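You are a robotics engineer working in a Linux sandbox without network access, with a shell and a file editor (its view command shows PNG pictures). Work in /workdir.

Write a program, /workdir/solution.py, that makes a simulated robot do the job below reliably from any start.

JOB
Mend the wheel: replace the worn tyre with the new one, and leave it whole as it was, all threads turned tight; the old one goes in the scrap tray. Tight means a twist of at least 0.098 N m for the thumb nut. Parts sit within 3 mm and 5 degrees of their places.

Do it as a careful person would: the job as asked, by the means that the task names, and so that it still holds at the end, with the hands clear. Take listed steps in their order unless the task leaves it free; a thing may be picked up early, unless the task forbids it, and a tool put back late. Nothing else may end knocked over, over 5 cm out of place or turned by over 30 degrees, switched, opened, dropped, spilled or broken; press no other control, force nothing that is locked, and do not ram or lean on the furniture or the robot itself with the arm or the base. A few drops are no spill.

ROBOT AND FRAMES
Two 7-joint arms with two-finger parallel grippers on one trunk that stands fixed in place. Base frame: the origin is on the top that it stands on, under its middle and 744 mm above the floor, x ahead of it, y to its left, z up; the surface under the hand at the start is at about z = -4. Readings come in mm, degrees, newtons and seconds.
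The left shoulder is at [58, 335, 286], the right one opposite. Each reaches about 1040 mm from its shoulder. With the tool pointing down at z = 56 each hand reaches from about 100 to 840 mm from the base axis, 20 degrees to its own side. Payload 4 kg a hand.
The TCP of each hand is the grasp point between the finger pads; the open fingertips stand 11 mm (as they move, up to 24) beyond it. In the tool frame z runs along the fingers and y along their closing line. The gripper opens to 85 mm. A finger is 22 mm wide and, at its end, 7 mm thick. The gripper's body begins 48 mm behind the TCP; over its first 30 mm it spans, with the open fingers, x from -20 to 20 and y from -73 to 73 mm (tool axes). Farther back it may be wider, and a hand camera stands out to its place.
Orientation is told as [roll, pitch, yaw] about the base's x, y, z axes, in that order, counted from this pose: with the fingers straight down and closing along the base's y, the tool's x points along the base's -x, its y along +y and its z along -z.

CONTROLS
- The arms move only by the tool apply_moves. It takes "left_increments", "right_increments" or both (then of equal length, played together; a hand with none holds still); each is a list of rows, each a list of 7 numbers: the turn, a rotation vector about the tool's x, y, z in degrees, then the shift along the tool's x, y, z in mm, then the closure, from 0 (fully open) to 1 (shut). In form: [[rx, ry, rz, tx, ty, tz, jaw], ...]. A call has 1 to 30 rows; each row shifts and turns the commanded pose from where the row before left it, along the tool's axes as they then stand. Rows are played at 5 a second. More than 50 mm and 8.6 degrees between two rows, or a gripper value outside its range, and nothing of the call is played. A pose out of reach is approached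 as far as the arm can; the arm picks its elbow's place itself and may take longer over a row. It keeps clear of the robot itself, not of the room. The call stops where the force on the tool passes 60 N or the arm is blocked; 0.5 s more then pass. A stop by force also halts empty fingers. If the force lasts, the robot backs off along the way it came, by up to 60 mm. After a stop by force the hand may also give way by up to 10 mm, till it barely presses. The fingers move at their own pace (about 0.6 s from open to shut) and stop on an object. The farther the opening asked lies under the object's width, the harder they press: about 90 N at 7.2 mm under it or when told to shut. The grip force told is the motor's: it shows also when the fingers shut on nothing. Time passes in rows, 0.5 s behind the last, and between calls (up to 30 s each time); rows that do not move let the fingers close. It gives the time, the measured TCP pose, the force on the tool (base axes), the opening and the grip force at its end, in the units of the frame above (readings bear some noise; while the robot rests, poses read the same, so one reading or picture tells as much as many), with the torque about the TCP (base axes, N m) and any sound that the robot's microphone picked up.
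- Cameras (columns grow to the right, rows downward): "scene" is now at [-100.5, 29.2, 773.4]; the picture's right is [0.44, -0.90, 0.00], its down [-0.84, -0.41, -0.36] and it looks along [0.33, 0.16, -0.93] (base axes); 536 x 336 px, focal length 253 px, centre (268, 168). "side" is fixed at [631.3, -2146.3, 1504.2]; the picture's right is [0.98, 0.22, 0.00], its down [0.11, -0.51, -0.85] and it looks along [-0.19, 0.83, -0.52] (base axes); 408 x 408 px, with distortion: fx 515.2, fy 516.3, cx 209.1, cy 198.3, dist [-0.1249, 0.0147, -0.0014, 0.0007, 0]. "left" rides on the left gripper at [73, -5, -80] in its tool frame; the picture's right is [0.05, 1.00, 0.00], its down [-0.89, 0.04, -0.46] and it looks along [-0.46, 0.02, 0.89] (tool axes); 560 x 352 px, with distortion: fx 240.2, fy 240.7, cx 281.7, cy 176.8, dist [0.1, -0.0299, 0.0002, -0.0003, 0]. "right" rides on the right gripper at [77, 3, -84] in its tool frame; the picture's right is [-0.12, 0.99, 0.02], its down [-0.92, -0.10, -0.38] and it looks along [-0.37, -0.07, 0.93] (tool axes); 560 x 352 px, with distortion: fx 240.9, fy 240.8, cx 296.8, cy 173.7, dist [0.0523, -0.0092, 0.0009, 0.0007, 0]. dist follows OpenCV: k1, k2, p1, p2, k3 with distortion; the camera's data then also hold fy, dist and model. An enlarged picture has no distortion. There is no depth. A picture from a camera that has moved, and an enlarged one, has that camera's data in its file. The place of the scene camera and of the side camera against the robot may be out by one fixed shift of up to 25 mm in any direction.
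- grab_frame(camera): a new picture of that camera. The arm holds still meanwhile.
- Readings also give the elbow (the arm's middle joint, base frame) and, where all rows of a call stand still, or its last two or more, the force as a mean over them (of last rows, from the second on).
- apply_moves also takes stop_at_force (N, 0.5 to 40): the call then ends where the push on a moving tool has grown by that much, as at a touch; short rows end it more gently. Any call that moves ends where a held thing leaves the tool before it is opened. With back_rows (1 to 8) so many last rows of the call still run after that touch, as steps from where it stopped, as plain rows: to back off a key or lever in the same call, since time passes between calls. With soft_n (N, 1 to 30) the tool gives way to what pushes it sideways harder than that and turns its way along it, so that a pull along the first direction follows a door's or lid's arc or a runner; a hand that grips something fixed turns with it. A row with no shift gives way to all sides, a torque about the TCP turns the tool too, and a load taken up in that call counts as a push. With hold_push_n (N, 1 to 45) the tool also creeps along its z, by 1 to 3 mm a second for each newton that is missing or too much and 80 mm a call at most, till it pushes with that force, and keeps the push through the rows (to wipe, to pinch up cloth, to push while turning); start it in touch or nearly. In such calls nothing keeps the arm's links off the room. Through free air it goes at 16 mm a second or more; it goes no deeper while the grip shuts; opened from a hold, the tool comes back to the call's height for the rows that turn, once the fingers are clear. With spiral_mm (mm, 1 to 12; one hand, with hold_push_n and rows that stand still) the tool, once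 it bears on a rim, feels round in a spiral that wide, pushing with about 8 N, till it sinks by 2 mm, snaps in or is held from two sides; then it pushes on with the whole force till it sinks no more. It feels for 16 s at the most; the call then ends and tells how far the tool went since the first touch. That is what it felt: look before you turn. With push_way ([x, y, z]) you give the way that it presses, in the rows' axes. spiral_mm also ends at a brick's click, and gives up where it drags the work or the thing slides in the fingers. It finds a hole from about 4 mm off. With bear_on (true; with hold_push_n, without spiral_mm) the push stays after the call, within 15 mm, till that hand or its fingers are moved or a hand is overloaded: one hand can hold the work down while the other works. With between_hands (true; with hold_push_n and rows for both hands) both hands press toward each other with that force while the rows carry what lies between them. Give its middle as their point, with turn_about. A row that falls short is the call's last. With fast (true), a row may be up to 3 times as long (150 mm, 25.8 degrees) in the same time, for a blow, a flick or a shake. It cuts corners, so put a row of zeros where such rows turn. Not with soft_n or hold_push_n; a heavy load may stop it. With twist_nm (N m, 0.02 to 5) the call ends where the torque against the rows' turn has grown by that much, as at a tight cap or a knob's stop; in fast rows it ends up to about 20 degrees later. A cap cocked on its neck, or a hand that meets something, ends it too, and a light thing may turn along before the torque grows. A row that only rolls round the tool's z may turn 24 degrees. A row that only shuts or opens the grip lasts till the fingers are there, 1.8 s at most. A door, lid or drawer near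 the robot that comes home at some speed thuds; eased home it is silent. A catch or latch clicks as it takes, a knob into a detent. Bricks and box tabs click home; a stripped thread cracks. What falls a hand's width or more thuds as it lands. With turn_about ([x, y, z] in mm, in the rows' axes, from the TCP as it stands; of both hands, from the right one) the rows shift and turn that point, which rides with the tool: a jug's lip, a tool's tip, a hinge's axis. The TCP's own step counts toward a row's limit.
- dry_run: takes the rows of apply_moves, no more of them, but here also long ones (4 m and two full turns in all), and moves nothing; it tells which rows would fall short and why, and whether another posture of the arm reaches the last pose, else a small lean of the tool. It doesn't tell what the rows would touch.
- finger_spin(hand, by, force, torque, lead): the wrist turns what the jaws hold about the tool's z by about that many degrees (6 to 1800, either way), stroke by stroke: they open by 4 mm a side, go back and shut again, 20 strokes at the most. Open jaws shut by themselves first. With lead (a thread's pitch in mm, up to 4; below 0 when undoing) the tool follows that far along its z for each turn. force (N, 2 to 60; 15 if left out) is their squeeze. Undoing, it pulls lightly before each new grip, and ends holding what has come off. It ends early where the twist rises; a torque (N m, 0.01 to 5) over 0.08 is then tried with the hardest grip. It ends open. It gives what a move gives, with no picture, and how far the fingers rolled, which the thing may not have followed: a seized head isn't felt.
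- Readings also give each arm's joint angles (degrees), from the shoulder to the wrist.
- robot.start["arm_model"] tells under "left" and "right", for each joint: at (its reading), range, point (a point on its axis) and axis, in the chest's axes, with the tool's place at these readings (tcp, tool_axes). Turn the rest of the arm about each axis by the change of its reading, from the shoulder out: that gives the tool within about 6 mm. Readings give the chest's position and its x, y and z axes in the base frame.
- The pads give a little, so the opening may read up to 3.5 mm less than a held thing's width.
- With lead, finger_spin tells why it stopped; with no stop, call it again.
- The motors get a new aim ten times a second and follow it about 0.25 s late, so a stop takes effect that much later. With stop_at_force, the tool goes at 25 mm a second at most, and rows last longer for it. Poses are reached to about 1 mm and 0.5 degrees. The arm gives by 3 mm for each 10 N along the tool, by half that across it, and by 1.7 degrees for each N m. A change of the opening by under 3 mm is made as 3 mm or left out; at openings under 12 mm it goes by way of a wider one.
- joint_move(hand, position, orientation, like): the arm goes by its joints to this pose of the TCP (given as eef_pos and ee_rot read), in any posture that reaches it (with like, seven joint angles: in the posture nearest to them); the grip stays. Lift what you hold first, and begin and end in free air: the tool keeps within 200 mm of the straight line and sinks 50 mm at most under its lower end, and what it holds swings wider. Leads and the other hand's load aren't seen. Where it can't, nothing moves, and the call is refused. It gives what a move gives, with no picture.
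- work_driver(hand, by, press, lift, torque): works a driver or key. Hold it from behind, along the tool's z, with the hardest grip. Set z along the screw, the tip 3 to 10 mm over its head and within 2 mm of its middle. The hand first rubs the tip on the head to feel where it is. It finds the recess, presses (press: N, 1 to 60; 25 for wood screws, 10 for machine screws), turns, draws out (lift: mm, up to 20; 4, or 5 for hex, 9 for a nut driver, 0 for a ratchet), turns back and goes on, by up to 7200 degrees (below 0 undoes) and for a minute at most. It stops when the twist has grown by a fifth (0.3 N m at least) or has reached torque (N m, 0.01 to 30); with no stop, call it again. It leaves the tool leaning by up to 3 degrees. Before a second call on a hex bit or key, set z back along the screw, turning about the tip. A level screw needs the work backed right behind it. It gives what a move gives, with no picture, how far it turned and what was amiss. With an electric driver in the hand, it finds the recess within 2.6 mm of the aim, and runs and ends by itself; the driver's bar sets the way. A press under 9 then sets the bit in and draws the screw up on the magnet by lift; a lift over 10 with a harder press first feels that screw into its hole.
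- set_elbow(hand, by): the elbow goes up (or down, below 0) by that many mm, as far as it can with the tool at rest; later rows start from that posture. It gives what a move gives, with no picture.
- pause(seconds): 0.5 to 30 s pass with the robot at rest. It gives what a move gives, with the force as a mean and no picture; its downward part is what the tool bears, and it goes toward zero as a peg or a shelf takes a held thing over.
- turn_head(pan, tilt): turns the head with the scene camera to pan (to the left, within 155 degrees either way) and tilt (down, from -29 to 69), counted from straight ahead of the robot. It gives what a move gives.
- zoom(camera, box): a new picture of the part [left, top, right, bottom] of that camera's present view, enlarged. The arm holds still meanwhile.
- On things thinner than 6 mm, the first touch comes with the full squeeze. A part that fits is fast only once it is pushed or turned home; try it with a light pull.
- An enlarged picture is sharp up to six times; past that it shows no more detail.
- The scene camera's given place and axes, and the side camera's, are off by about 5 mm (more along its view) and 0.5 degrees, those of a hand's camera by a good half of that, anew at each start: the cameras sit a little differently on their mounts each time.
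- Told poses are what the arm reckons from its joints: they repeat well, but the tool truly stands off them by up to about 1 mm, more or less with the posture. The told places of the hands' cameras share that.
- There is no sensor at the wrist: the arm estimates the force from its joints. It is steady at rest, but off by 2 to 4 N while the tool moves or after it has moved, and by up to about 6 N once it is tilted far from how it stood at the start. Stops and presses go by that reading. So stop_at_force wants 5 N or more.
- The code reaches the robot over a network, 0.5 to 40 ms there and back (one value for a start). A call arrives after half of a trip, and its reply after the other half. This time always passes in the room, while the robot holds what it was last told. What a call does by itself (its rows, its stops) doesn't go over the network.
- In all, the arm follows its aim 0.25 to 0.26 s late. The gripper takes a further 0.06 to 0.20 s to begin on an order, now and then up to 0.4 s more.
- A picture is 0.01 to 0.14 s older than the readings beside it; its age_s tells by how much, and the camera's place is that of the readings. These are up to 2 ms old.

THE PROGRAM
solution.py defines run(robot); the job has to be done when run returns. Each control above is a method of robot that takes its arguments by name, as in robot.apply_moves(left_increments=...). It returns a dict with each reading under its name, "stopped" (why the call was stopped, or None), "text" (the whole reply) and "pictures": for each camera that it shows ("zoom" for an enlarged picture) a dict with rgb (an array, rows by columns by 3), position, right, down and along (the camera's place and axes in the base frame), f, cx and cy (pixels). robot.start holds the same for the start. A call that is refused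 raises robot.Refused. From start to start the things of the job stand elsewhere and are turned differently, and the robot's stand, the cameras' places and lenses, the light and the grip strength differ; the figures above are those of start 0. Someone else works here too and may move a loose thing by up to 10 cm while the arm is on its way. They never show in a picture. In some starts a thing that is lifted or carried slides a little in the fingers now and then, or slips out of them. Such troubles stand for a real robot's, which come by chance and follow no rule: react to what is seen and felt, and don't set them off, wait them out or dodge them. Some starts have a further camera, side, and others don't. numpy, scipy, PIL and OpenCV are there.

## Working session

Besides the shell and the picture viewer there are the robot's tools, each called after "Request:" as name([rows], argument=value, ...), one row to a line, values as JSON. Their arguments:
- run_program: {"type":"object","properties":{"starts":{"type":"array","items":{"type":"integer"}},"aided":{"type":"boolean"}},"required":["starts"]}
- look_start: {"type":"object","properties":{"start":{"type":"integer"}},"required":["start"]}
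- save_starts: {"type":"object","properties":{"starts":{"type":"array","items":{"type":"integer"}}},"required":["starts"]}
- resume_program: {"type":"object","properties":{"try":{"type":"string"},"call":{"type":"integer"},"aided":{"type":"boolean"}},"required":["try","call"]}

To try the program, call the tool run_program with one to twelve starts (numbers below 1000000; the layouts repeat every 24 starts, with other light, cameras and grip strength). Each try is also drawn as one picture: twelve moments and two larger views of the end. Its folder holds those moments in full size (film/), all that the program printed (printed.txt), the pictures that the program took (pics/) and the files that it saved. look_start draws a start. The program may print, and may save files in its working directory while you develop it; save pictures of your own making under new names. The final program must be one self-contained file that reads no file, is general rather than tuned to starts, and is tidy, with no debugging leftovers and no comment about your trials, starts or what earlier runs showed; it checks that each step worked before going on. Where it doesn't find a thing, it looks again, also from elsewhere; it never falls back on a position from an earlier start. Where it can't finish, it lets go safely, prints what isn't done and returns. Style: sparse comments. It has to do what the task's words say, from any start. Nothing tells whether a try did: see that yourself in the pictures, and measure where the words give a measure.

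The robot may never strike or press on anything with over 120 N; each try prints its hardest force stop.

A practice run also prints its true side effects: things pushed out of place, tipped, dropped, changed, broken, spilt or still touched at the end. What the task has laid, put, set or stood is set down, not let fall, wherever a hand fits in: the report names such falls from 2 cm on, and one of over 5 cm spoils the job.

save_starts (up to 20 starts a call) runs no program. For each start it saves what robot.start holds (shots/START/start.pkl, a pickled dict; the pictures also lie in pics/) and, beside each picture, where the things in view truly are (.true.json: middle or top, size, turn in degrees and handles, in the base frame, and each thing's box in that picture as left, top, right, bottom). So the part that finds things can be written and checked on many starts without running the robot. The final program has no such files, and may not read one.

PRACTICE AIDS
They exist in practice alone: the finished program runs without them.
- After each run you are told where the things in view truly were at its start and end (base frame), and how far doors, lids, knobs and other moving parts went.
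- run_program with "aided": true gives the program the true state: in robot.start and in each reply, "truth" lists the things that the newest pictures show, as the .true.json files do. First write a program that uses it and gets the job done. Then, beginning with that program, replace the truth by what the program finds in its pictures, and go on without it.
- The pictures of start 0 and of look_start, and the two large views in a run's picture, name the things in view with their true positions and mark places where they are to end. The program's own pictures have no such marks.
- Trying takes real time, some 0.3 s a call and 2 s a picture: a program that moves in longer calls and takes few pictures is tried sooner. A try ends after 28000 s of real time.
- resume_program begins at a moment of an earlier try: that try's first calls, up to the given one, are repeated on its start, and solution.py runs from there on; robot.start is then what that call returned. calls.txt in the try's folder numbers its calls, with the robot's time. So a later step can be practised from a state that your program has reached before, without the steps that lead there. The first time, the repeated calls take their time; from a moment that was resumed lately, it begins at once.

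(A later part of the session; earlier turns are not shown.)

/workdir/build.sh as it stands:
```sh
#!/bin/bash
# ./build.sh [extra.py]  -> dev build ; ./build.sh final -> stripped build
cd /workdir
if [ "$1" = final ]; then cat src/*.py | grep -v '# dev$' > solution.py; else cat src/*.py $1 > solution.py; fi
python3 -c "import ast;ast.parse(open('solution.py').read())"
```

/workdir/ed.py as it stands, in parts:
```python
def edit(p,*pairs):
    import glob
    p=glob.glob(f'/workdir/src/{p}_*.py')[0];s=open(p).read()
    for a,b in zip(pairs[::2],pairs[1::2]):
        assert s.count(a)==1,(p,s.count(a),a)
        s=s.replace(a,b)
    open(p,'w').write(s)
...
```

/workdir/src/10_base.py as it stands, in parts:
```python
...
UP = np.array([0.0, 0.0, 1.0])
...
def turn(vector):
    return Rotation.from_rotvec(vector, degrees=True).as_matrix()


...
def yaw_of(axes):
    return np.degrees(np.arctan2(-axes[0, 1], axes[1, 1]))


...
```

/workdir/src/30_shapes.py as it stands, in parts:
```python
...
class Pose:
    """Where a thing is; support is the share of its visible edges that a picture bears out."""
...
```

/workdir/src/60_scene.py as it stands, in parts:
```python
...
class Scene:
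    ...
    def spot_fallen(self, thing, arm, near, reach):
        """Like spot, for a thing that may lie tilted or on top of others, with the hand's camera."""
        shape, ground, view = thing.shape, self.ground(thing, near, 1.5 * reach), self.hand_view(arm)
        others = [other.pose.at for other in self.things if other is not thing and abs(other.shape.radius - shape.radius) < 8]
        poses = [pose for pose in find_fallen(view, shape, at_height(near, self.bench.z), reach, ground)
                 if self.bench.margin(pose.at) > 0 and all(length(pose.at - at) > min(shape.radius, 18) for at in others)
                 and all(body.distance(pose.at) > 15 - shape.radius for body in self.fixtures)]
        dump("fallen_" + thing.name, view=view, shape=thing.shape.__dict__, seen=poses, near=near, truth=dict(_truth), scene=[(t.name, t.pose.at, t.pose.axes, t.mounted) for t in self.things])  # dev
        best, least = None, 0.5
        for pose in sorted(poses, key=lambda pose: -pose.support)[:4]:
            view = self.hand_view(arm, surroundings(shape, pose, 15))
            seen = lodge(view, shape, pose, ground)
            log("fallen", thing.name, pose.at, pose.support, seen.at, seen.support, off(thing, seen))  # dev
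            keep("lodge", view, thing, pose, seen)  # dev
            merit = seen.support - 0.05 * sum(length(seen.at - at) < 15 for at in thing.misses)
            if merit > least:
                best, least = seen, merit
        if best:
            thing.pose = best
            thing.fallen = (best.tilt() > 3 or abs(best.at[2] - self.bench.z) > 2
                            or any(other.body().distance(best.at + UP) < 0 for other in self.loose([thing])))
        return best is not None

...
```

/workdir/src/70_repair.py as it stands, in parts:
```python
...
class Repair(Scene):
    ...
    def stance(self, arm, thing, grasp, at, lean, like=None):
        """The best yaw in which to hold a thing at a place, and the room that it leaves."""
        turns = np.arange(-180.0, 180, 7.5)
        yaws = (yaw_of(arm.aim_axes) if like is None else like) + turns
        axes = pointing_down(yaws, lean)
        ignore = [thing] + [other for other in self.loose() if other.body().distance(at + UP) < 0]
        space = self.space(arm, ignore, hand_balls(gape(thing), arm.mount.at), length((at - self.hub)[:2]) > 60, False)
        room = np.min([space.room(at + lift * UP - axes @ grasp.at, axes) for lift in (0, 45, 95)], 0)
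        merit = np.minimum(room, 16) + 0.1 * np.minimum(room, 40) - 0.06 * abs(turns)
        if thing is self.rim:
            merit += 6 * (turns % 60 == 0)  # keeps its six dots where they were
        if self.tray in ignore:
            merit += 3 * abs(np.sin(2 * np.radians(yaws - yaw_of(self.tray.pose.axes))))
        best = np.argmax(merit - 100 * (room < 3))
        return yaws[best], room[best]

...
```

```bash
cd /workdir && cat ed.py && python3 - <<'E'
from ed import *
edit(70, "merit += 6 * (turns % 60 == 0)  # keeps its six dots where they were", "merit += 6 * (turns % 60 == 0) + 6 * (turns == 0)  # keeps its six dots where they were")
edit(60, """            thing.pose = best
            thing.fallen""", """            thing.pose = Pose(best.at, best.axes @ turn(yaw_of(thing.pose.axes) * UP))
            thing.fallen""")
E
./build.sh; cat src/40_bodies.py src/50_arm.py
```

```text
def edit(p,*pairs):
    import glob
    p=glob.glob(f'/workdir/src/{p}_*.py')[0];s=open(p).read()
    for a,b in zip(pairs[::2],pairs[1::2]):
        assert s.count(a)==1,(p,s.count(a),a)
        s=s.replace(a,b)
    open(p,'w').write(s)
def func(p,name,text):
    "replaces a whole function or method"
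    import glob,re
    p=glob.glob(f'/workdir/src/{p}_*.py')[0];L=open(p).read().split('\n')
    i=[k for k,l in enumerate(L) if re.match(r' *(def|class) '+name+r'[(:]',l)];assert len(i)==1,(name,i);i=i[0]
    ind=len(L[i])-len(L[i].lstrip());j=i+1
    while j<len(L) and (not L[j].strip() or len(L[j])-len(L[j].lstrip())>ind): j+=1
    while not L[j-1].strip(): j-=1
    new=text.strip('\n').split('\n') if text else []
    if not text: i-=1+(ind==0)
    open(p,'w').write('\n'.join(L[:i]+new+L[j:]))


BALL = np.array([(x, y, z) for x in (-1, 0, 1) for y in (-1, 0, 1) for z in (-1, 0, 1) if x or y or z], float)
BALL /= length(BALL)[:, None] * 0.95


class Capsule:
    def __init__(self, a, b, radius):
        self.a, self.b, self.radius = np.array(a, float), np.array(b, float), radius
        self.corners = np.vstack([self.a + radius * BALL, self.b + radius * BALL])

    def distance(self, points):
        along, offset = self.b - self.a, points - self.a
        share = np.clip(offset @ along / (along @ along + 1e-9), 0, 1)
        return length(offset - share[..., None] * along) - self.radius


class Drum:
    """An upright cylinder from the bench up, hollow if it has a bore."""

    def __init__(self, at, radius, top, bore=0.0):
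        self.at, self.radius, self.top, self.bore = np.array(at[:2], float), radius, top, bore or -np.inf
        ring = radius * heading(np.arange(0.0, 360, 20))
        self.corners = np.vstack([ring + at_height(at, 0), ring + at_height(at, top)])

    def distance(self, points):
        r = length(points[..., :2] - self.at)
        out, over = np.maximum(r - self.radius, self.bore - r), points[..., 2] - self.top
        return np.where((out > 0) & (over > 0), np.hypot(out, over), np.maximum(out, over))


class Block:
    """A convex body, given by its corners and the outward normals of its faces."""

    def __init__(self, corners, normals):
        self.corners, self.normals = np.array(corners, float), np.array(normals, float)
        self.offsets = (self.corners @ self.normals.T).max(0)

    def distance(self, points):
        return (points @ self.normals.T - self.offsets).max(-1)


SHOULDERS = {"left": np.array([60.0, 330, 286]), "right": np.array([60.0, -330, 286])}
UPPER_ARM, FOREARM, WRIST = 420.8, 314.3, 309.5
MAST = [Drum((0, 0), 68, 16), Drum((0, 0), 60, 72), Drum((0, 0), 46, 135),
        Capsule((62, 0, 143), (-85, 0, 143), 33), Capsule((-75, 0, 135), (-85, 0, 135), 44),
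        Capsule((0, 0, 160), (-130, 0, 590), 28)]
HEAD = [Capsule((-130, 0, 590), (-160, 0, 690), 28), Capsule((-160, 0, 720), (-140, 0, 800), 70)]
COLUMNS = [body for s in SHOULDERS.values()
           for body in (Drum(s, 68, 10), Drum(s, 52, 290), Capsule(s, s, 64),
                        Capsule(at_height(s, 20) - (25, 0, 0), at_height(s, 90) - (25, 0, 0), 42))]


def posture(side, tcp, axes):
    """The elbow-up posture for tool poses: joint angles, elbow, wrist and the room left to the limits."""
    shoulder = SHOULDERS[side]
    wrist = tcp - WRIST * axes[..., 2]
    offset = wrist - shoulder
    span = length(offset)
    d = np.clip(span, 120, UPPER_ARM + FOREARM - 0.1)
    bend = np.arccos((d * d - UPPER_ARM ** 2 - FOREARM ** 2) / (2 * UPPER_ARM * FOREARM))
    lift = np.arccos(offset[..., 2] / span) - np.arccos((UPPER_ARM ** 2 + d * d - FOREARM ** 2) / (2 * UPPER_ARM * d))
    swing = bearing(offset)
    out, across = heading(swing), heading(swing + 90)
    elbow = shoulder + UPPER_ARM * (np.sin(lift)[..., None] * out + np.cos(lift)[..., None] * UP)
    forward = np.sin(lift + bend)[..., None] * out + np.cos(lift + bend)[..., None] * UP
    hand = np.stack([np.cross(across, forward), across, forward], -2) @ (axes * [-1, -1, 1])
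    twist = np.degrees(np.arctan2(hand[..., 1, 2], hand[..., 0, 2]))
    flex = np.degrees(np.arccos(np.clip(hand[..., 2, 2], -1, 1)))
    roll = np.degrees(np.arctan2(hand[..., 2, 1], -hand[..., 2, 0]))
    sign = 1 if side == "left" else -1
    joints = np.stack([-sign * swing, np.degrees(lift), 0 * swing, np.degrees(bend),
                       sign * twist, flex, sign * roll], -1)
    room = np.min([span - 243, 732 - span, length(offset[..., :2]) - 150, 2 * (160 - abs(swing)),
                   2 * (168 - abs(roll)), 2 * (116 - flex), 75 - abs(twist),
                   np.maximum(4 * (np.degrees(lift) - 3), 6)], 0)
    return joints, elbow, wrist, room


def hand_balls(opening, camera):
    """Spheres (x, y, z, radius) in the tool frame that cover the hand and its camera."""
    tip, half = fingertip(opening), opening / 2
    balls = [(0, 0, -88, 40), (0, 0, -135, 44), (0, 0, -185, 44), (0, 0, -245, 44), (0, 0, -305, 52), (48, 0, -120, 24)]
    for sign in (1, -1):
        balls += [(0, sign * (half + 5), tip - 12, 12), (0, sign * (half + 12), tip - 38, 17),
                  (0, sign * (0.5 * half + 32), -45, 21), (0, sign * 50, -75, 23), (50, sign * 22, -165, 28),
                  (camera[0] + 5, camera[1] + sign * 12, camera[2] - 11, 21),
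                  (camera[0] + 5, camera[1] + sign * 34, camera[2] - 11, 21)]
    return np.array(balls, float)


def load_balls(shape, grasp):
    """Spheres in the tool frame that cover a held thing."""
    r = min(shape.radius, 14.0)
    ring = (shape.radius - r) * heading(np.arange(0.0, 360, 20 if shape.radius > 30 else 360)) + UP * min(r, shape.height / 2)
    return np.column_stack([grasp.place(ring), np.full(len(ring), r)])


class Space:
    """Tells where an arm, with its hand and load, has room, and finds ways through it.

    A state is (x, y, z, yaw, lean) of the tool.
    """

    STEP, TURN = 28.0, 18.0

    def __init__(self, side, balls, bodies, limb_bodies):
        self.side, self.balls, self.bodies, self.limb_bodies = side, balls, bodies, limb_bodies
        self.excuses = []

    def gaps(self, tcp, axes):
        """For each pose, the room to the arm's limits and then to each body; 60 stands for plenty."""
        tcp = np.atleast_2d(tcp)
        axes = np.broadcast_to(axes, (max(len(tcp), axes.size // 9), 3, 3))
        tcp = np.broadcast_to(tcp, (len(axes), 3))
        gaps = np.full((1 + len(self.bodies) + len(self.limb_bodies), len(tcp)), 60.0, np.float32)
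        _, elbow, wrist, gaps[0] = posture(self.side, tcp, axes)
        live = np.flatnonzero(gaps[0] > -40)
        elbow, wrist = elbow[live, None], wrist[live, None]
        centres = tcp[live, None] + self.balls[:, :3] @ axes[live].transpose(0, 2, 1)
        limbs = np.concatenate([elbow + (SHOULDERS[self.side] - elbow) * np.linspace(0, 0.6, 5)[:, None],
                                elbow + (wrist - elbow) * np.linspace(0.2, 0.8, 4)[:, None]], 1)
        rows = iter(gaps[1:])
        for bodies, points, radii in ((self.bodies, centres, self.balls[:, 3]), (self.limb_bodies, limbs, 50)):
            middle = (points.min(1) + points.max(1)) / 2
            extent = (length(points - middle[:, None]) + radii).max(1) + 45
            for body, row in zip(bodies, rows):
                near = body.distance(middle) < extent
                row[live[near]] = (body.distance(points[near]) - radii).min(1)
        for place, allowance in self.excuses:
            gaps += allowance * ramp(length(tcp - place), 260, 60)
        return gaps

    def room(self, tcp, axes):
        return self.gaps(tcp, axes).min(0)

    def excuse(self, tcp, axes):
        """Accepts how near a pose is to things, so that a way out of it can be found."""
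        self.excuses.append((tcp, np.maximum(9 - self.gaps(tcp, axes), 0)))

    def state_room(self, states):
        return self.room(states[:, :3], pointing_down(states[:, 3], states[:, 4]))

    def path_room(self, path):
        lines = [np.linspace(a, b, int(abs((b - a) / [8, 8, 12, 5, 4]).max()) + 2) for a, b in zip(path, path[1:])]
        return self.state_room(np.vstack(lines)).min()

    def route(self, start, goal, levels):
        """States that lead to the goal by way of one or more of the levels, or None."""
        ends = np.array([start, goal], float)
        ends[:, 3] = np.unwrap(ends[:, 3], period=360)
        ample, leans = min(20, self.state_room(ends).min() - 3), np.unique(ends[:, 4])
        paths = []
        for z in levels:
            for lean in leans:
                paths.append(ends[[0, 0, 1, 1]])
                paths[-1][1:3, 2::2] = z, lean
                if self.path_room(paths[-1]) >= ample:
                    return paths[-1]
        for heights, leans in ((levels[:3], leans), (levels, np.union1d(leans, [0]))):
            states = self.search(ends, np.unique(heights), leans)
            paths += [] if states is None else [self.straighten(states)]
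            best = max(paths, key=self.path_room)
            if self.path_room(best) >= min(ample, 8):
                return best
        return best if self.path_room(best) > 1 else None

    def straighten(self, states):
        rooms, kept = self.state_room(states), [0]
        while kept[-1] < len(states) - 1:
            i = kept[-1]
            kept.append(next((j for j in range(len(states) - 1, i, -1)
                              if self.path_room(states[[i, j]]) >= min(30, rooms[i:j + 1].min() - 1)), i + 1))
        return states[kept]

    def search(self, ends, heights, leans, least=3.0):
        """The cheapest chain of grid states between two states; the less room, the dearer."""
        x, y, _ = SHOULDERS[self.side]
        states = np.stack(np.meshgrid(np.arange(x - 500, x + 830, self.STEP), np.arange(y - 830, y + 830, self.STEP),
                                      heights, np.arange(0, 360, self.TURN), leans, indexing="ij"), -1)
        index = np.arange(states.size // 5, dtype=np.int32).reshape(states.shape[:-1])
        states = np.vstack([states.reshape(-1, 5), ends])
        rooms, joints = np.full(len(states), -np.inf), np.zeros((len(states), 7), np.float32)
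        places = states[index[..., 0, 0], :3]
        open_air = np.min([body.distance(places + 90 * UP) for body in self.bodies], 0) > 0
        wanted = np.append(index[open_air & (abs(length(places[..., :2] - (x, y)) - 460) < 390)], [-2, -1])
        for part in np.array_split(wanted, len(wanted) // 5000 + 1):
            tcp, axes = states[part, :3], pointing_down(states[part, 3], states[part, 4])
            rooms[part], joints[part] = self.room(tcp, axes), posture(self.side, tcp, axes)[0]
        free, toll = rooms >= least, 1 + (40 / (np.clip(rooms - least, 0, 60) + 5)) ** 2
        moves = [(i - 1, j - 1, 0, k - 1, 0) for i, j, k in np.ndindex(3, 3, 3)][14:] + [(0, 0, 1, 0, 0), (0, 0, 0, 0, 1)]
        here = np.flatnonzero(free[:-2])
        links = []
        for there in [np.roll(index, move, range(5)).ravel()[here] for move in moves] + [0 * here + index.size + k for k in (0, 1)]:
            gap = states[here] - states[there]
            level = np.hypot(length(gap[:, :2]) / self.STEP, wrap(gap[:, 3]) / self.TURN)
            tiers = np.searchsorted(heights, states[here, 2]) - np.searchsorted(heights, states[there, 2])
            keep = free[there] & (level < 1.9) & (abs(tiers) <= (there < index.size))
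            keep &= abs(joints[here] - joints[there]).max(1) < 60
            cost = (level + abs(gap[:, 2]) / self.STEP + abs(gap[:, 4]) / 6 + 0.01) * (toll[here] + toll[there])
            links.append((cost[keep], here[keep], there[keep]))
        cost, here, there = map(np.concatenate, zip(*links))
        graph = sparse.csr_matrix((cost, (here, there)), shape=(len(states),) * 2)
        cost, before = dijkstra(graph, directed=False, indices=index.size + 1, return_predecessors=True)
        if not np.isfinite(cost[index.size]):
            return None
        chain = [index.size]
        while chain[-1] != index.size + 1:
            chain.append(before[chain[-1]])
        states = states[chain]
        states[:, 3] = np.unwrap(states[:, 3], period=360)
        return states


class Arm:
    """One arm with its gripper and hand camera."""

    def __init__(self, robot, side):
        self.robot, self.side = robot, side
        self.model = robot.start["arm_model"][side]
        self.chest = np.array(robot.start["chest position"])
        self.sound = ""
        self.read(robot.start)
        self.aim, self.aim_axes, self.width = self.tcp, self.axes, min(self.opening, 85.0)
        self.lens = View(robot.start["pictures"][side])
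        self.mount = Pose(self.lens.eye, self.lens.axes).within(self.tcp, self.axes)
        self.mount_error = np.zeros(6)
        self.load = self.grasp = self.lost_at = None

    def read(self, reply):
        self.reply = reply
        self.tcp = np.array(reply[self.side + "_eef_pos"])
        self.axes = Rotation.from_euler("xyz", reply[self.side + "_ee_rot"], degrees=True).as_matrix() @ TOOL_DOWN
        self.force = np.array(reply[self.side + "_contact_force"])
        self.opening = reply[self.side + "_opening"]
        self.squeeze = reply[self.side + "_gripper_force"]
        self.joints = np.array(reply[self.side + "_joint angles"])
        self.stopped = reply["stopped"]
        if "heard: " in reply.get("text", ""):
            self.sound = reply["text"].split("heard: ")[1].split("\n")[0]
        log_reply(self)  # dev

    def call(self, control, **arguments):
        """Runs a control that moves the tool by itself."""
        self.read(getattr(self.robot, control)(hand=self.side, **arguments))
        self.aim, self.aim_axes = self.tcp, self.axes

    def lean(self):
        return np.degrees(np.arcsin(np.clip(self.aim_axes[2, 0], -1, 1)))

    def joint_points(self):
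        axes, shift, points = np.eye(3), np.zeros(3), []
        for point, axis, change in zip(self.model["point"], self.model["axis"], self.joints - self.model["at"]):
            points.append(axes @ point + shift + self.chest)
            joint = turn(np.array(axis) * change)
            axes, shift = axes @ joint, shift + axes @ (point - joint @ point)
        return points

    def limbs(self):
        points = self.joint_points()
        return [Capsule(points[1], points[3], 56), Capsule(points[3], points[5], 52)]

    def bodies(self):
        camera = self.tcp + self.axes @ (self.mount.at + (5, 0, -11))
        sideways = self.axes[:, 1]
        return self.limbs() + [
            Capsule(self.tcp - WRIST * self.axes[:, 2], self.tcp - 70 * self.axes[:, 2], 56),
            Capsule(self.tcp - 25 * self.axes[:, 2] - 35 * sideways, self.tcp - 25 * self.axes[:, 2] + 35 * sideways, 48),
            Capsule(camera - 30 * sideways, camera + 30 * sideways, 32)]

    def balls(self):
        balls = hand_balls(self.opening, self.mount.at)
        return balls if self.load is None else np.vstack([balls, load_balls(self.load, self.grasp)])

    def rows_to(self, tcp, axes, step):
        spin, shift = turn_between(self.aim_axes, axes), tcp - self.aim
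        count = int(max(1, np.ceil(length(shift) / step), np.ceil(length(spin) / 8)))
        return [[*(spin / count).tolist(), *((self.aim_axes @ turn(spin * k / count)).T @ shift / count).tolist(),
                 1 - self.width / 85] for k in range(count)]

    def play(self, rows, **options):
        """Plays rows and follows the commanded pose; tells whether they all ran."""
        for first in range(0, len(rows), 30):
            part = rows[first:first + 30]
            self.read(self.robot.apply_moves(**{self.side + "_increments": part}, **options))
            begin = self.aim
            for row in part:
                self.aim, self.aim_axes = self.aim + self.aim_axes @ row[3:6], self.aim_axes @ turn(row[:3])
            if self.stopped and "on the row's line" in self.stopped:
                way = self.aim - begin
                self.aim = begin + way * ((self.tcp - begin) @ way) / (way @ way + 1e-9)
                if length(turn_between(self.aim_axes, self.axes)) > 1.5:
                    self.aim_axes = self.axes
                return False
            if self.stopped or "out of reach" in self.reply["text"] or "hold_push_n" in options:
                self.aim, self.aim_axes = self.tcp, self.axes
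                return False
        return True

    def move(self, tcp, axes=None, step=40.0, touch=None):
        """A straight move; with touch, it ends at that force. Tells whether it ran to its end."""
        options = {} if touch is None else {"stop_at_force": touch}
        done = self.play(self.rows_to(tcp, self.aim_axes if axes is None else axes, step), **options)
        self.check_load()
        if done and length(self.force) < 7 and length(self.tcp - self.aim) < 4:
            self.aim = self.aim + 0.25 * (self.tcp - self.aim)
            self.aim_axes = self.aim_axes @ turn(0.25 * turn_between(self.aim_axes, self.axes))
        return done

    def settle(self, tcp, axes=None, within=0.45):
        """Moves, then trims until the measured pose is close to the one asked."""
        self.move(tcp, axes, step=15)
        for _ in range(4):
            error = tcp - self.tcp
            if length(error[:2]) < within and abs(error[2]) < 0.7 or length(error) > 5:
                break
            self.play(self.rows_to(self.aim + 0.8 * error, self.aim_axes, 10))
        self.check_load()

    def rise(self, by, step=25.0):
        return self.move(self.aim + by * UP, step=step)

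    def jaws(self, width):
        self.width = float(np.clip(width, 0, 85))
        for _ in range(3):
            before = self.opening
            self.play([[0, 0, 0, 0, 0, 0, 1 - self.width / 85]])
            if abs(self.opening - self.width) < 3.2 or self.squeeze > 8 or abs(self.opening - before) < 0.3:
                break

    def clasp(self, width, force):
        """Shuts the fingers on a thing of that width until they press with that force; tells whether they hold it."""
        for pinch in (4.5, 8, 14):
            self.jaws(width - pinch)
            if self.squeeze > force or self.opening < width - 6:
                break
        return self.squeeze > 8 and -4.5 < self.opening - width < 4

    def release(self, width):
        self.load = self.grasp = None
        self.jaws(width)

    def check_load(self):
        if self.load is not None and self.squeeze < 4 and self.opening < self.width + 1.5:
            self.lost_at = self.grasp.carried_by(self.tcp, self.axes).at
            kind, self.load, self.grasp = self.load.kind, None, None
            raise Lost(f"the {kind} slipped out of the fingers")

    def sweep(self, tcp, yaw, lean, begin):
        """A straight move that turns the long way, too, from the yaw it begins with."""
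        start, leaning, legs = self.aim, self.lean(), int(abs(yaw - begin) // 150) + 1
        if length(tcp - start) < 0.5 and length(turn_between(self.aim_axes, pointing_down(yaw, lean))) < 0.5:
            return True
        return all(self.move(start + (tcp - start) * share,
                             pointing_down(begin + (yaw - begin) * share, leaning + (lean - leaning) * share),
                             step=40 if self.load is None else 28) for share in np.arange(1, legs + 1) / legs)

    def raise_elbow(self):
        if length(posture(self.side, self.tcp, self.axes)[1] - self.joint_points()[3]) > 75:
            self.call("set_elbow", by=100)

    def repose(self):
        """Goes back to the plain elbow-up posture, if the joints have wandered far from it."""
        joints, _, _, room = posture(self.side, self.tcp, self.axes)
        if room > 0 and abs(joints - self.joints).max() > 45:
            angles = Rotation.from_matrix(self.axes @ TOOL_DOWN).as_euler("xyz", degrees=True)
            with suppress(self.robot.Refused):
                self.call("joint_move", position=self.tcp.tolist(), orientation=angles.tolist(), like=joints.tolist())

    def camera(self, tcp, axes):
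        return Pose(self.mount.at + self.mount_error[:3], turn(self.mount_error[3:]) @ self.mount.axes).carried_by(tcp, axes)

    def remount(self, view):
        camera = self.camera(view.tcp, view.tool)
        view.eye, view.axes = camera.at, camera.axes

    def hide_fingers(self, view):
        tip, half = fingertip(self.opening), self.opening / 2
        pad = [(half - 0.5, tip + 0.5), (half + 9, tip + 0.5), (half + 15, tip - 6), (half - 0.5, tip - 38), (half + 22, tip - 38)]
        links = [(half, tip - 38), (half + 32, tip - 38), (5, -72), (78, -72)]
        for sign in (1, -1):
            for depth, section in ((11.5, pad), (21, links)):
                corners = np.array([(x, sign * y, z) for x in (-depth, depth) for y, z in section])
                view.hide(corners @ view.tool.T + view.tcp)

    def look(self, around=None):
        """A picture from the hand; enlarged to the given points, if any."""
        picture = None
        if around is not None:
            self.lens.tcp, self.lens.tool = self.tcp, self.axes
            self.remount(self.lens)
            picture = enlarge(self.robot, self.side, self.lens, around)
        view = View(picture or self.robot.grab_frame(camera=self.side)["pictures"][self.side])
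        view.tool = view.axes @ self.mount.axes.T
        view.tcp = view.eye - view.tool @ self.mount.at
        self.remount(view)
        self.hide_fingers(view)
        return view


def enlarge(robot, camera, view, points):
    """An enlarged picture that holds the points, or None where that gains nothing."""
    pixels = view.project(points)
    middle, half = (pixels.min(0) + pixels.max(0)) / 2, np.maximum(np.ptp(pixels, axis=0), 0.45 * view.size) / 2
    low, high = np.maximum(middle - half, 0), np.minimum(middle + half, view.size)
    if (high - low).min() < 20 or ((high - low) / view.size).max() > 0.85:
        return None
    return robot.zoom(camera=camera, box=[int(v) for v in (*low, *high)])["pictures"]["zoom"]
```

Request:
run_program(starts=[2028,2029,2030,2031,2032,2033,2034,2035,2036,2037,2038,2039], aided=true)

```text
start 2028: the program ran to its end; ended at 704 s after 323 calls; force stops 0; side effects: wheel table oil can tipped; wheel table oil can was pushed out of place; picture: runs/043_start2028/film.png
truly, at the start (base frame, mm): new tyre middle [160.0, 81.0, 9.0], turned 68.0 degrees; outer rim middle [161.0, -167.0, 60.0], turned -93.0 degrees; reflector ring middle [161.0, -167.0, 65.0], turned -93.0 degrees; thumb nut middle [161.0, -167.0, 98.0], turned -93.0 degrees; axle cap middle [161.0, -167.0, 111.0], turned -93.0 degrees; worn tyre middle [161.0, -167.0, 43.0], turned -93.0 degrees; scrap tray top [179.0, -516.0, 0.0], turned -95.0 degrees; wheel leaflet middle [455.0, -118.0, 129.0], turned -94.0 degrees; oil can middle [538.0, -646.0, 87.0], turned -128.0 degrees; scrap tray middle [179.0, -516.0, 9.0], turned -95.0 degrees
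truly, at the end (base frame, mm): inner rim middle [161.0, -167.0, 33.0], turned -93.0 degrees; new tyre middle [160.0, 81.0, 9.0], turned 68.0 degrees; outer rim middle [258.0, -322.0, 12.0], turned -95.0 degrees; reflector ring middle [257.0, -321.0, 17.0], turned -95.0 degrees; flanged bush middle [258.0, -322.0, 27.0], turned -95.0 degrees; axle spacer middle [203.0, -53.0, 0.0], turned -34.0 degrees; thumb nut middle [275.0, -89.0, 2.0], turned -154.0 degrees; axle cap middle [293.0, -161.0, 4.0], turned -94.0 degrees; worn tyre middle [334.0, 216.0, 9.0], turned 2.0 degrees; scrap tray top [179.0, -516.0, 0.0], turned -95.0 degrees; scrap tray middle [179.0, -516.0, 9.0], turned -95.0 degrees; oil can middle [560.0, -649.0, 35.0], turned -52.0 degrees
Stopped: the place for the worn tyre is out of reach. Not done: put the worn tyre in the scrap tray; fit the new tyre; refit the outer rim; refit the spacer; refit the thumb nut; tighten the thumb nut; refit the axle cap; press the axle cap home.

start 2029: the program ran to its end; ended at 999 s after 473 calls; force stops 0; side effects: none; picture: runs/043_start2029/film.png
truly, at the start (base frame, mm): new tyre middle [149.0, 158.0, 12.0], turned 23.0 degrees; outer rim middle [171.0, -48.0, 60.0], turned -83.0 degrees; reflector ring middle [171.0, -48.0, 65.0], turned -83.0 degrees; flanged bush middle [171.0, -48.0, 75.0], turned -83.0 degrees; thumb nut middle [171.0, -48.0, 96.0], turned -83.0 degrees; axle cap middle [171.0, -48.0, 109.0], turned -83.0 degrees; worn tyre middle [171.0, -48.0, 44.0], turned -83.0 degrees; scrap tray top [269.0, -346.0, 3.0], turned -29.0 degrees; wheel leaflet middle [509.0, 59.0, 143.0], turned -80.0 degrees; oil can middle [577.0, -487.0, 98.0], turned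 -78.0 degrees
truly, at the end (base frame, mm): new tyre middle [171.0, -48.0, 44.0], turned 23.0 degrees; outer rim middle [171.0, -48.0, 60.0], turned -75.0 degrees; reflector ring middle [171.0, -49.0, 65.0], turned -78.0 degrees; flanged bush middle [171.0, -48.0, 75.0], turned -76.0 degrees; axle spacer middle [171.0, -48.0, 86.0], turned -91.0 degrees; thumb nut middle [171.0, -48.0, 96.0], turned 178.0 degrees; axle cap middle [171.0, -48.0, 109.0], turned -84.0 degrees; worn tyre middle [269.0, -350.0, 15.0], turned -76.0 degrees; scrap tray top [269.0, -346.0, 3.0], turned -29.0 degrees; oil can middle [577.0, -487.0, 98.0], turned -78.0 degrees; scrap tray middle [269.0, -346.0, 11.0], turned -29.0 degrees
The wheel is mended and the worn tyre is in the scrap tray.

start 2030: the program ran to its end; ended at 1035 s after 472 calls; force stops 0; side effects: none; picture: runs/043_start2030/film.png
truly, at the start (base frame, mm): new tyre middle [65.0, 489.0, 5.0], turned -110.0 degrees; outer rim middle [142.0, 95.0, 55.0], turned 89.0 degrees; reflector ring middle [142.0, 95.0, 61.0], turned 89.0 degrees; thumb nut middle [142.0, 95.0, 93.0], turned 89.0 degrees; axle cap middle [142.0, 95.0, 106.0], turned 89.0 degrees; worn tyre middle [142.0, 95.0, 38.0], turned 89.0 degrees; scrap tray top [237.0, -110.0, -4.0], turned 81.0 degrees; scrap tray middle [237.0, -110.0, 4.0], turned 81.0 degrees
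truly, at the end (base frame, mm): inner rim middle [142.0, 95.0, 29.0], turned 84.0 degrees; new tyre middle [142.0, 95.0, 38.0], turned 172.0 degrees; outer rim middle [142.0, 95.0, 55.0], turned 89.0 degrees; reflector ring middle [142.0, 95.0, 61.0], turned 89.0 degrees; flanged bush middle [142.0, 95.0, 71.0], turned 89.0 degrees; axle spacer middle [141.0, 95.0, 82.0], turned 84.0 degrees; thumb nut middle [142.0, 95.0, 93.0], turned 141.0 degrees; axle cap middle [142.0, 95.0, 106.0], turned 87.0 degrees; worn tyre middle [240.0, -113.0, 9.0], turned 73.0 degrees; scrap tray top [237.0, -110.0, -4.0], turned 80.0 degrees; oil can middle [-257.0, 607.0, 84.0], turned 82.0 degrees
The wheel is mended and the worn tyre is in the scrap tray.

start 2031: the program ran to its end; ended at 996 s after 470 calls; force stops 0; side effects: none; picture: runs/043_start2031/film.png
truly, at the start (base frame, mm): new tyre middle [245.0, -182.0, 11.0], turned 2.0 degrees; outer rim middle [199.0, 221.0, 59.0], turned -96.0 degrees; reflector ring middle [199.0, 221.0, 64.0], turned -96.0 degrees; flanged bush middle [199.0, 221.0, 73.0], turned -96.0 degrees; thumb nut middle [199.0, 221.0, 94.0], turned -96.0 degrees; axle cap middle [199.0, 221.0, 107.0], turned -96.0 degrees; worn tyre middle [199.0, 221.0, 43.0], turned -96.0 degrees; wheel leaflet middle [450.0, 188.0, 136.0], turned -107.0 degrees; scrap tray middle [212.0, 572.0, 11.0], turned -122.0 degrees
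truly, at the end (base frame, mm): new tyre middle [200.0, 221.0, 43.0], turned 2.0 degrees; outer rim middle [199.0, 221.0, 59.0], turned -95.0 degrees; reflector ring middle [199.0, 220.0, 64.0], turned -95.0 degrees; flanged bush middle [199.0, 221.0, 73.0], turned -95.0 degrees; axle spacer middle [199.0, 221.0, 85.0], turned -94.0 degrees; thumb nut middle [199.0, 221.0, 94.0], turned 168.0 degrees; axle cap middle [199.0, 221.0, 107.0], turned -96.0 degrees; worn tyre middle [206.0, 567.0, 15.0], turned -104.0 degrees; oil can middle [503.0, -349.0, 86.0], turned -96.0 degrees; scrap tray middle [212.0, 572.0, 11.0], turned -122.0 degrees
The wheel is mended and the worn tyre is in the scrap tray.

start 2032: the program ran to its end; ended at 1060 s after 474 calls; force stops 0; side effects: none; picture: runs/043_start2032/film.png
truly, at the start (base frame, mm): new tyre middle [212.0, 512.0, 4.0], turned -152.0 degrees; outer rim middle [195.0, 205.0, 53.0], turned -96.0 degrees; reflector ring middle [195.0, 205.0, 58.0], turned -96.0 degrees; thumb nut middle [195.0, 205.0, 89.0], turned -96.0 degrees; worn tyre middle [195.0, 205.0, 36.0], turned -96.0 degrees; scrap tray top [177.0, -16.0, -5.0], turned -107.0 degrees; wheel leaflet middle [472.0, 142.0, 122.0], turned -89.0 degrees; scrap tray middle [177.0, -16.0, 4.0], turned -107.0 degrees
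truly, at the end (base frame, mm): inner rim middle [195.0, 205.0, 27.0], turned -96.0 degrees; new tyre middle [195.0, 205.0, 36.0], turned -162.0 degrees; outer rim middle [195.0, 205.0, 53.0], turned -96.0 degrees; reflector ring middle [195.0, 205.0, 58.0], turned -96.0 degrees; flanged bush middle [195.0, 205.0, 68.0], turned -96.0 degrees; axle spacer middle [195.0, 204.0, 79.0], turned -97.0 degrees; thumb nut middle [195.0, 205.0, 89.0], turned 175.0 degrees; axle cap middle [195.0, 205.0, 102.0], turned -96.0 degrees; worn tyre middle [174.0, -17.0, 8.0], turned -97.0 degrees; scrap tray top [177.0, -16.0, -5.0], turned -107.0 degrees; oil can middle [554.0, -376.0, 78.0], turned -68.0 degrees
The wheel is mended and the worn tyre is in the scrap tray.

start 2033: the program ran to its end; ended at 1345 s after 738 calls; force stops 0; side effects: none; picture: runs/043_start2033/film.png
truly, at the start (base frame, mm): new tyre middle [167.0, 109.0, 11.0], turned 79.0 degrees; outer rim middle [66.0, -181.0, 62.0], turned -95.0 degrees; reflector ring middle [66.0, -181.0, 68.0], turned -95.0 degrees; flanged bush middle [66.0, -181.0, 77.0], turned -95.0 degrees; thumb nut middle [66.0, -181.0, 100.0], turned 70.0 degrees; axle cap middle [66.0, -181.0, 113.0], turned -95.0 degrees; worn tyre middle [66.0, -181.0, 45.0], turned -95.0 degrees; oil can middle [432.0, -680.0, 94.0], turned -80.0 degrees; wheel leaflet middle [406.0, -225.0, 136.0], turned -87.0 degrees; scrap tray middle [108.0, -566.0, 11.0], turned -137.0 degrees
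truly, at the end (base frame, mm): new tyre middle [66.0, -181.0, 45.0], turned 139.0 degrees; outer rim middle [66.0, -181.0, 62.0], turned -94.0 degrees; reflector ring middle [65.0, -181.0, 68.0], turned -93.0 degrees; flanged bush middle [66.0, -182.0, 77.0], turned -94.0 degrees; thumb nut middle [66.0, -181.0, 100.0], turned 66.0 degrees; axle cap middle [72.0, -133.0, 71.0], turned 7.0 degrees; worn tyre middle [113.0, -570.0, 15.0], turned -164.0 degrees; scrap tray top [108.0, -566.0, 2.0], turned -137.0 degrees; oil can middle [432.0, -680.0, 94.0], turned -80.0 degrees; scrap tray middle [108.0, -566.0, 11.0], turned -137.0 degrees
Stopped: the axle cap is no longer where it was. Not done: refit the axle cap; press the axle cap home.

start 2034: the program ran to its end; ended at 1074 s after 506 calls; force stops 0; side effects: none; picture: runs/043_start2034/film.png
truly, at the start (base frame, mm): new tyre middle [147.0, 502.0, 10.0], turned -75.0 degrees; outer rim middle [154.0, 189.0, 59.0], turned -85.0 degrees; reflector ring middle [154.0, 189.0, 64.0], turned -85.0 degrees; thumb nut middle [154.0, 189.0, 95.0], turned -85.0 degrees; worn tyre middle [154.0, 189.0, 42.0], turned -85.0 degrees; scrap tray top [263.0, -192.0, 1.0], turned -73.0 degrees; wheel leaflet middle [476.0, 243.0, 128.0], turned -75.0 degrees; scrap tray middle [263.0, -192.0, 9.0], turned -73.0 degrees; oil can middle [578.0, -256.0, 85.0], turned -82.0 degrees
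truly, at the end (base frame, mm): inner rim middle [154.0, 190.0, 33.0], turned -84.0 degrees; new tyre middle [154.0, 190.0, 42.0], turned -136.0 degrees; outer rim middle [154.0, 189.0, 59.0], turned -86.0 degrees; reflector ring middle [154.0, 189.0, 64.0], turned -86.0 degrees; flanged bush middle [154.0, 189.0, 73.0], turned -86.0 degrees; axle spacer middle [154.0, 190.0, 85.0], turned -81.0 degrees; thumb nut middle [154.0, 189.0, 95.0], turned -144.0 degrees; axle cap middle [154.0, 189.0, 108.0], turned -85.0 degrees; worn tyre middle [263.0, -191.0, 13.0], turned -55.0 degrees; scrap tray top [263.0, -192.0, 1.0], turned -73.0 degrees; oil can middle [578.0, -256.0, 85.0], turned -82.0 degrees; scrap tray middle [263.0, -192.0, 9.0], turned -73.0 degrees
The wheel is mended and the worn tyre is in the scrap tray.

start 2035: the program ran to its end; ended at 1092 s after 504 calls; force stops 0; side effects: none; picture: runs/043_start2035/film.png
truly, at the start (base frame, mm): new tyre middle [190.0, 508.0, 6.0], turned 86.0 degrees; outer rim middle [144.0, 159.0, 56.0], turned -87.0 degrees; reflector ring middle [144.0, 159.0, 61.0], turned -87.0 degrees; thumb nut middle [144.0, 159.0, 93.0], turned -87.0 degrees; axle cap middle [144.0, 159.0, 106.0], turned -87.0 degrees; worn tyre middle [144.0, 159.0, 39.0], turned -87.0 degrees; scrap tray top [268.0, -119.0, -3.0], turned -40.0 degrees; wheel leaflet middle [466.0, 300.0, 121.0], turned -92.0 degrees; scrap tray middle [268.0, -119.0, 6.0], turned -40.0 degrees
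truly, at the end (base frame, mm): inner rim middle [144.0, 159.0, 30.0], turned -87.0 degrees; new tyre middle [144.0, 159.0, 39.0], turned 11.0 degrees; outer rim middle [144.0, 159.0, 56.0], turned -87.0 degrees; reflector ring middle [144.0, 159.0, 61.0], turned -87.0 degrees; flanged bush middle [144.0, 159.0, 71.0], turned -87.0 degrees; axle spacer middle [143.0, 159.0, 83.0], turned -68.0 degrees; thumb nut middle [144.0, 159.0, 93.0], turned -118.0 degrees; axle cap middle [144.0, 159.0, 106.0], turned -87.0 degrees; worn tyre middle [265.0, -119.0, 10.0], turned -49.0 degrees; scrap tray top [268.0, -119.0, -3.0], turned -40.0 degrees; oil can middle [492.0, -300.0, 82.0], turned -125.0 degrees
The wheel is mended and the worn tyre is in the scrap tray.

start 2036: the program ran to its end; ended at 1038 s after 485 calls; force stops 0; side effects: none; picture: runs/043_start2036/film.png
truly, at the start (base frame, mm): new tyre middle [157.0, -474.0, 4.0], turned -177.0 degrees; outer rim middle [177.0, -202.0, 53.0], turned -90.0 degrees; reflector ring middle [177.0, -202.0, 58.0], turned -90.0 degrees; thumb nut middle [177.0, -202.0, 89.0], turned -90.0 degrees; axle cap middle [177.0, -202.0, 102.0], turned -90.0 degrees; worn tyre middle [177.0, -202.0, 36.0], turned -90.0 degrees; scrap tray top [194.0, 104.0, -4.0], turned -62.0 degrees; wheel leaflet middle [518.0, -163.0, 134.0], turned -84.0 degrees; oil can middle [530.0, -691.0, 79.0], turned -91.0 degrees
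truly, at the end (base frame, mm): new tyre middle [177.0, -202.0, 36.0], turned -177.0 degrees; outer rim middle [177.0, -202.0, 53.0], turned -89.0 degrees; reflector ring middle [177.0, -202.0, 58.0], turned -89.0 degrees; flanged bush middle [177.0, -202.0, 68.0], turned -89.0 degrees; axle spacer middle [177.0, -201.0, 79.0], turned -88.0 degrees; thumb nut middle [177.0, -202.0, 89.0], turned -176.0 degrees; axle cap middle [177.0, -202.0, 102.0], turned -89.0 degrees; worn tyre middle [194.0, 107.0, 8.0], turned -97.0 degrees; scrap tray top [194.0, 104.0, -4.0], turned -62.0 degrees; oil can middle [530.0, -691.0, 79.0], turned -91.0 degrees
The wheel is mended and the worn tyre is in the scrap tray.

start 2037: the program ran to its end; ended at 986 s after 470 calls; force stops 0; side effects: none; picture: runs/043_start2037/film.png
truly, at the start (base frame, mm): new tyre middle [216.0, -14.0, 8.0], turned -138.0 degrees; outer rim middle [147.0, -189.0, 58.0], turned -95.0 degrees; reflector ring middle [147.0, -189.0, 63.0], turned -95.0 degrees; flanged bush middle [147.0, -189.0, 73.0], turned -95.0 degrees; thumb nut middle [147.0, -189.0, 96.0], turned 70.0 degrees; axle cap middle [147.0, -189.0, 108.0], turned -95.0 degrees; worn tyre middle [147.0, -189.0, 41.0], turned -95.0 degrees; scrap tray top [192.0, -557.0, -1.0], turned -151.0 degrees; wheel leaflet middle [494.0, -272.0, 129.0], turned -92.0 degrees; oil can middle [443.0, -710.0, 93.0], turned -123.0 degrees; scrap tray middle [192.0, -557.0, 7.0], turned -151.0 degrees
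truly, at the end (base frame, mm): new tyre middle [148.0, -189.0, 41.0], turned -138.0 degrees; outer rim middle [147.0, -189.0, 58.0], turned -95.0 degrees; reflector ring middle [147.0, -188.0, 63.0], turned -95.0 degrees; flanged bush middle [147.0, -189.0, 73.0], turned -95.0 degrees; axle spacer middle [147.0, -189.0, 85.0], turned -94.0 degrees; thumb nut middle [147.0, -189.0, 95.0], turned 168.0 degrees; axle cap middle [147.0, -189.0, 108.0], turned -96.0 degrees; worn tyre middle [192.0, -564.0, 12.0], turned -102.0 degrees; scrap tray top [192.0, -557.0, -1.0], turned -151.0 degrees; oil can middle [443.0, -710.0, 93.0], turned -123.0 degrees; scrap tray middle [192.0, -557.0, 7.0], turned -151.0 degrees
The wheel is mended and the worn tyre is in the scrap tray.

start 2038: the program ran to its end; ended at 1069 s after 517 calls; force stops 0; side effects: none; picture: runs/043_start2038/film.png
truly, at the start (base frame, mm): new tyre middle [85.0, -515.0, 10.0], turned 98.0 degrees; outer rim middle [121.0, -156.0, 60.0], turned -96.0 degrees; reflector ring middle [121.0, -156.0, 65.0], turned -96.0 degrees; thumb nut middle [121.0, -156.0, 97.0], turned 108.0 degrees; axle cap middle [121.0, -156.0, 110.0], turned -96.0 degrees; worn tyre middle [121.0, -156.0, 43.0], turned -96.0 degrees; scrap tray top [216.0, 103.0, 2.0], turned -149.0 degrees; oil can middle [408.0, -703.0, 98.0], turned -153.0 degrees; wheel leaflet middle [411.0, -275.0, 133.0], turned -93.0 degrees
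truly, at the end (base frame, mm): new tyre middle [122.0, -156.0, 43.0], turned 174.0 degrees; outer rim middle [121.0, -156.0, 60.0], turned -96.0 degrees; reflector ring middle [121.0, -155.0, 65.0], turned -96.0 degrees; flanged bush middle [121.0, -156.0, 75.0], turned -96.0 degrees; axle spacer middle [121.0, -157.0, 86.0], turned -97.0 degrees; thumb nut middle [121.0, -156.0, 96.0], turned -39.0 degrees; axle cap middle [121.0, -156.0, 109.0], turned -96.0 degrees; worn tyre middle [215.0, 104.0, 14.0], turned -81.0 degrees; scrap tray top [216.0, 103.0, 2.0], turned -149.0 degrees; oil can middle [408.0, -703.0, 98.0], turned -153.0 degrees
The wheel is mended and the worn tyre is in the scrap tray.

start 2039: the program ran to its end; ended at 1066 s after 484 calls; force stops 0; side effects: none; picture: runs/043_start2039/film.png
truly, at the start (base frame, mm): new tyre middle [466.0, 481.0, 6.0], turned -124.0 degrees; outer rim middle [192.0, 222.0, 54.0], turned -96.0 degrees; reflector ring middle [192.0, 222.0, 60.0], turned -96.0 degrees; thumb nut middle [192.0, 222.0, 90.0], turned -96.0 degrees; axle cap middle [192.0, 222.0, 103.0], turned -96.0 degrees; worn tyre middle [192.0, 222.0, 38.0], turned -96.0 degrees; scrap tray top [180.0, -43.0, -2.0], turned -106.0 degrees; wheel leaflet middle [439.0, 111.0, 126.0], turned -93.0 degrees; scrap tray middle [180.0, -43.0, 6.0], turned -106.0 degrees
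truly, at the end (base frame, mm): new tyre middle [192.0, 223.0, 38.0], turned -154.0 degrees; outer rim middle [192.0, 222.0, 54.0], turned -96.0 degrees; reflector ring middle [192.0, 222.0, 60.0], turned -97.0 degrees; flanged bush middle [192.0, 222.0, 69.0], turned -97.0 degrees; thumb nut middle [192.0, 222.0, 90.0], turned 66.0 degrees; axle cap middle [192.0, 222.0, 103.0], turned -96.0 degrees; worn tyre middle [178.0, -40.0, 10.0], turned -104.0 degrees; scrap tray top [180.0, -43.0, -2.0], turned -106.0 degrees; oil can middle [515.0, -306.0, 89.0], turned -160.0 degrees
The wheel is mended and the worn tyre is in the scrap tray.
```

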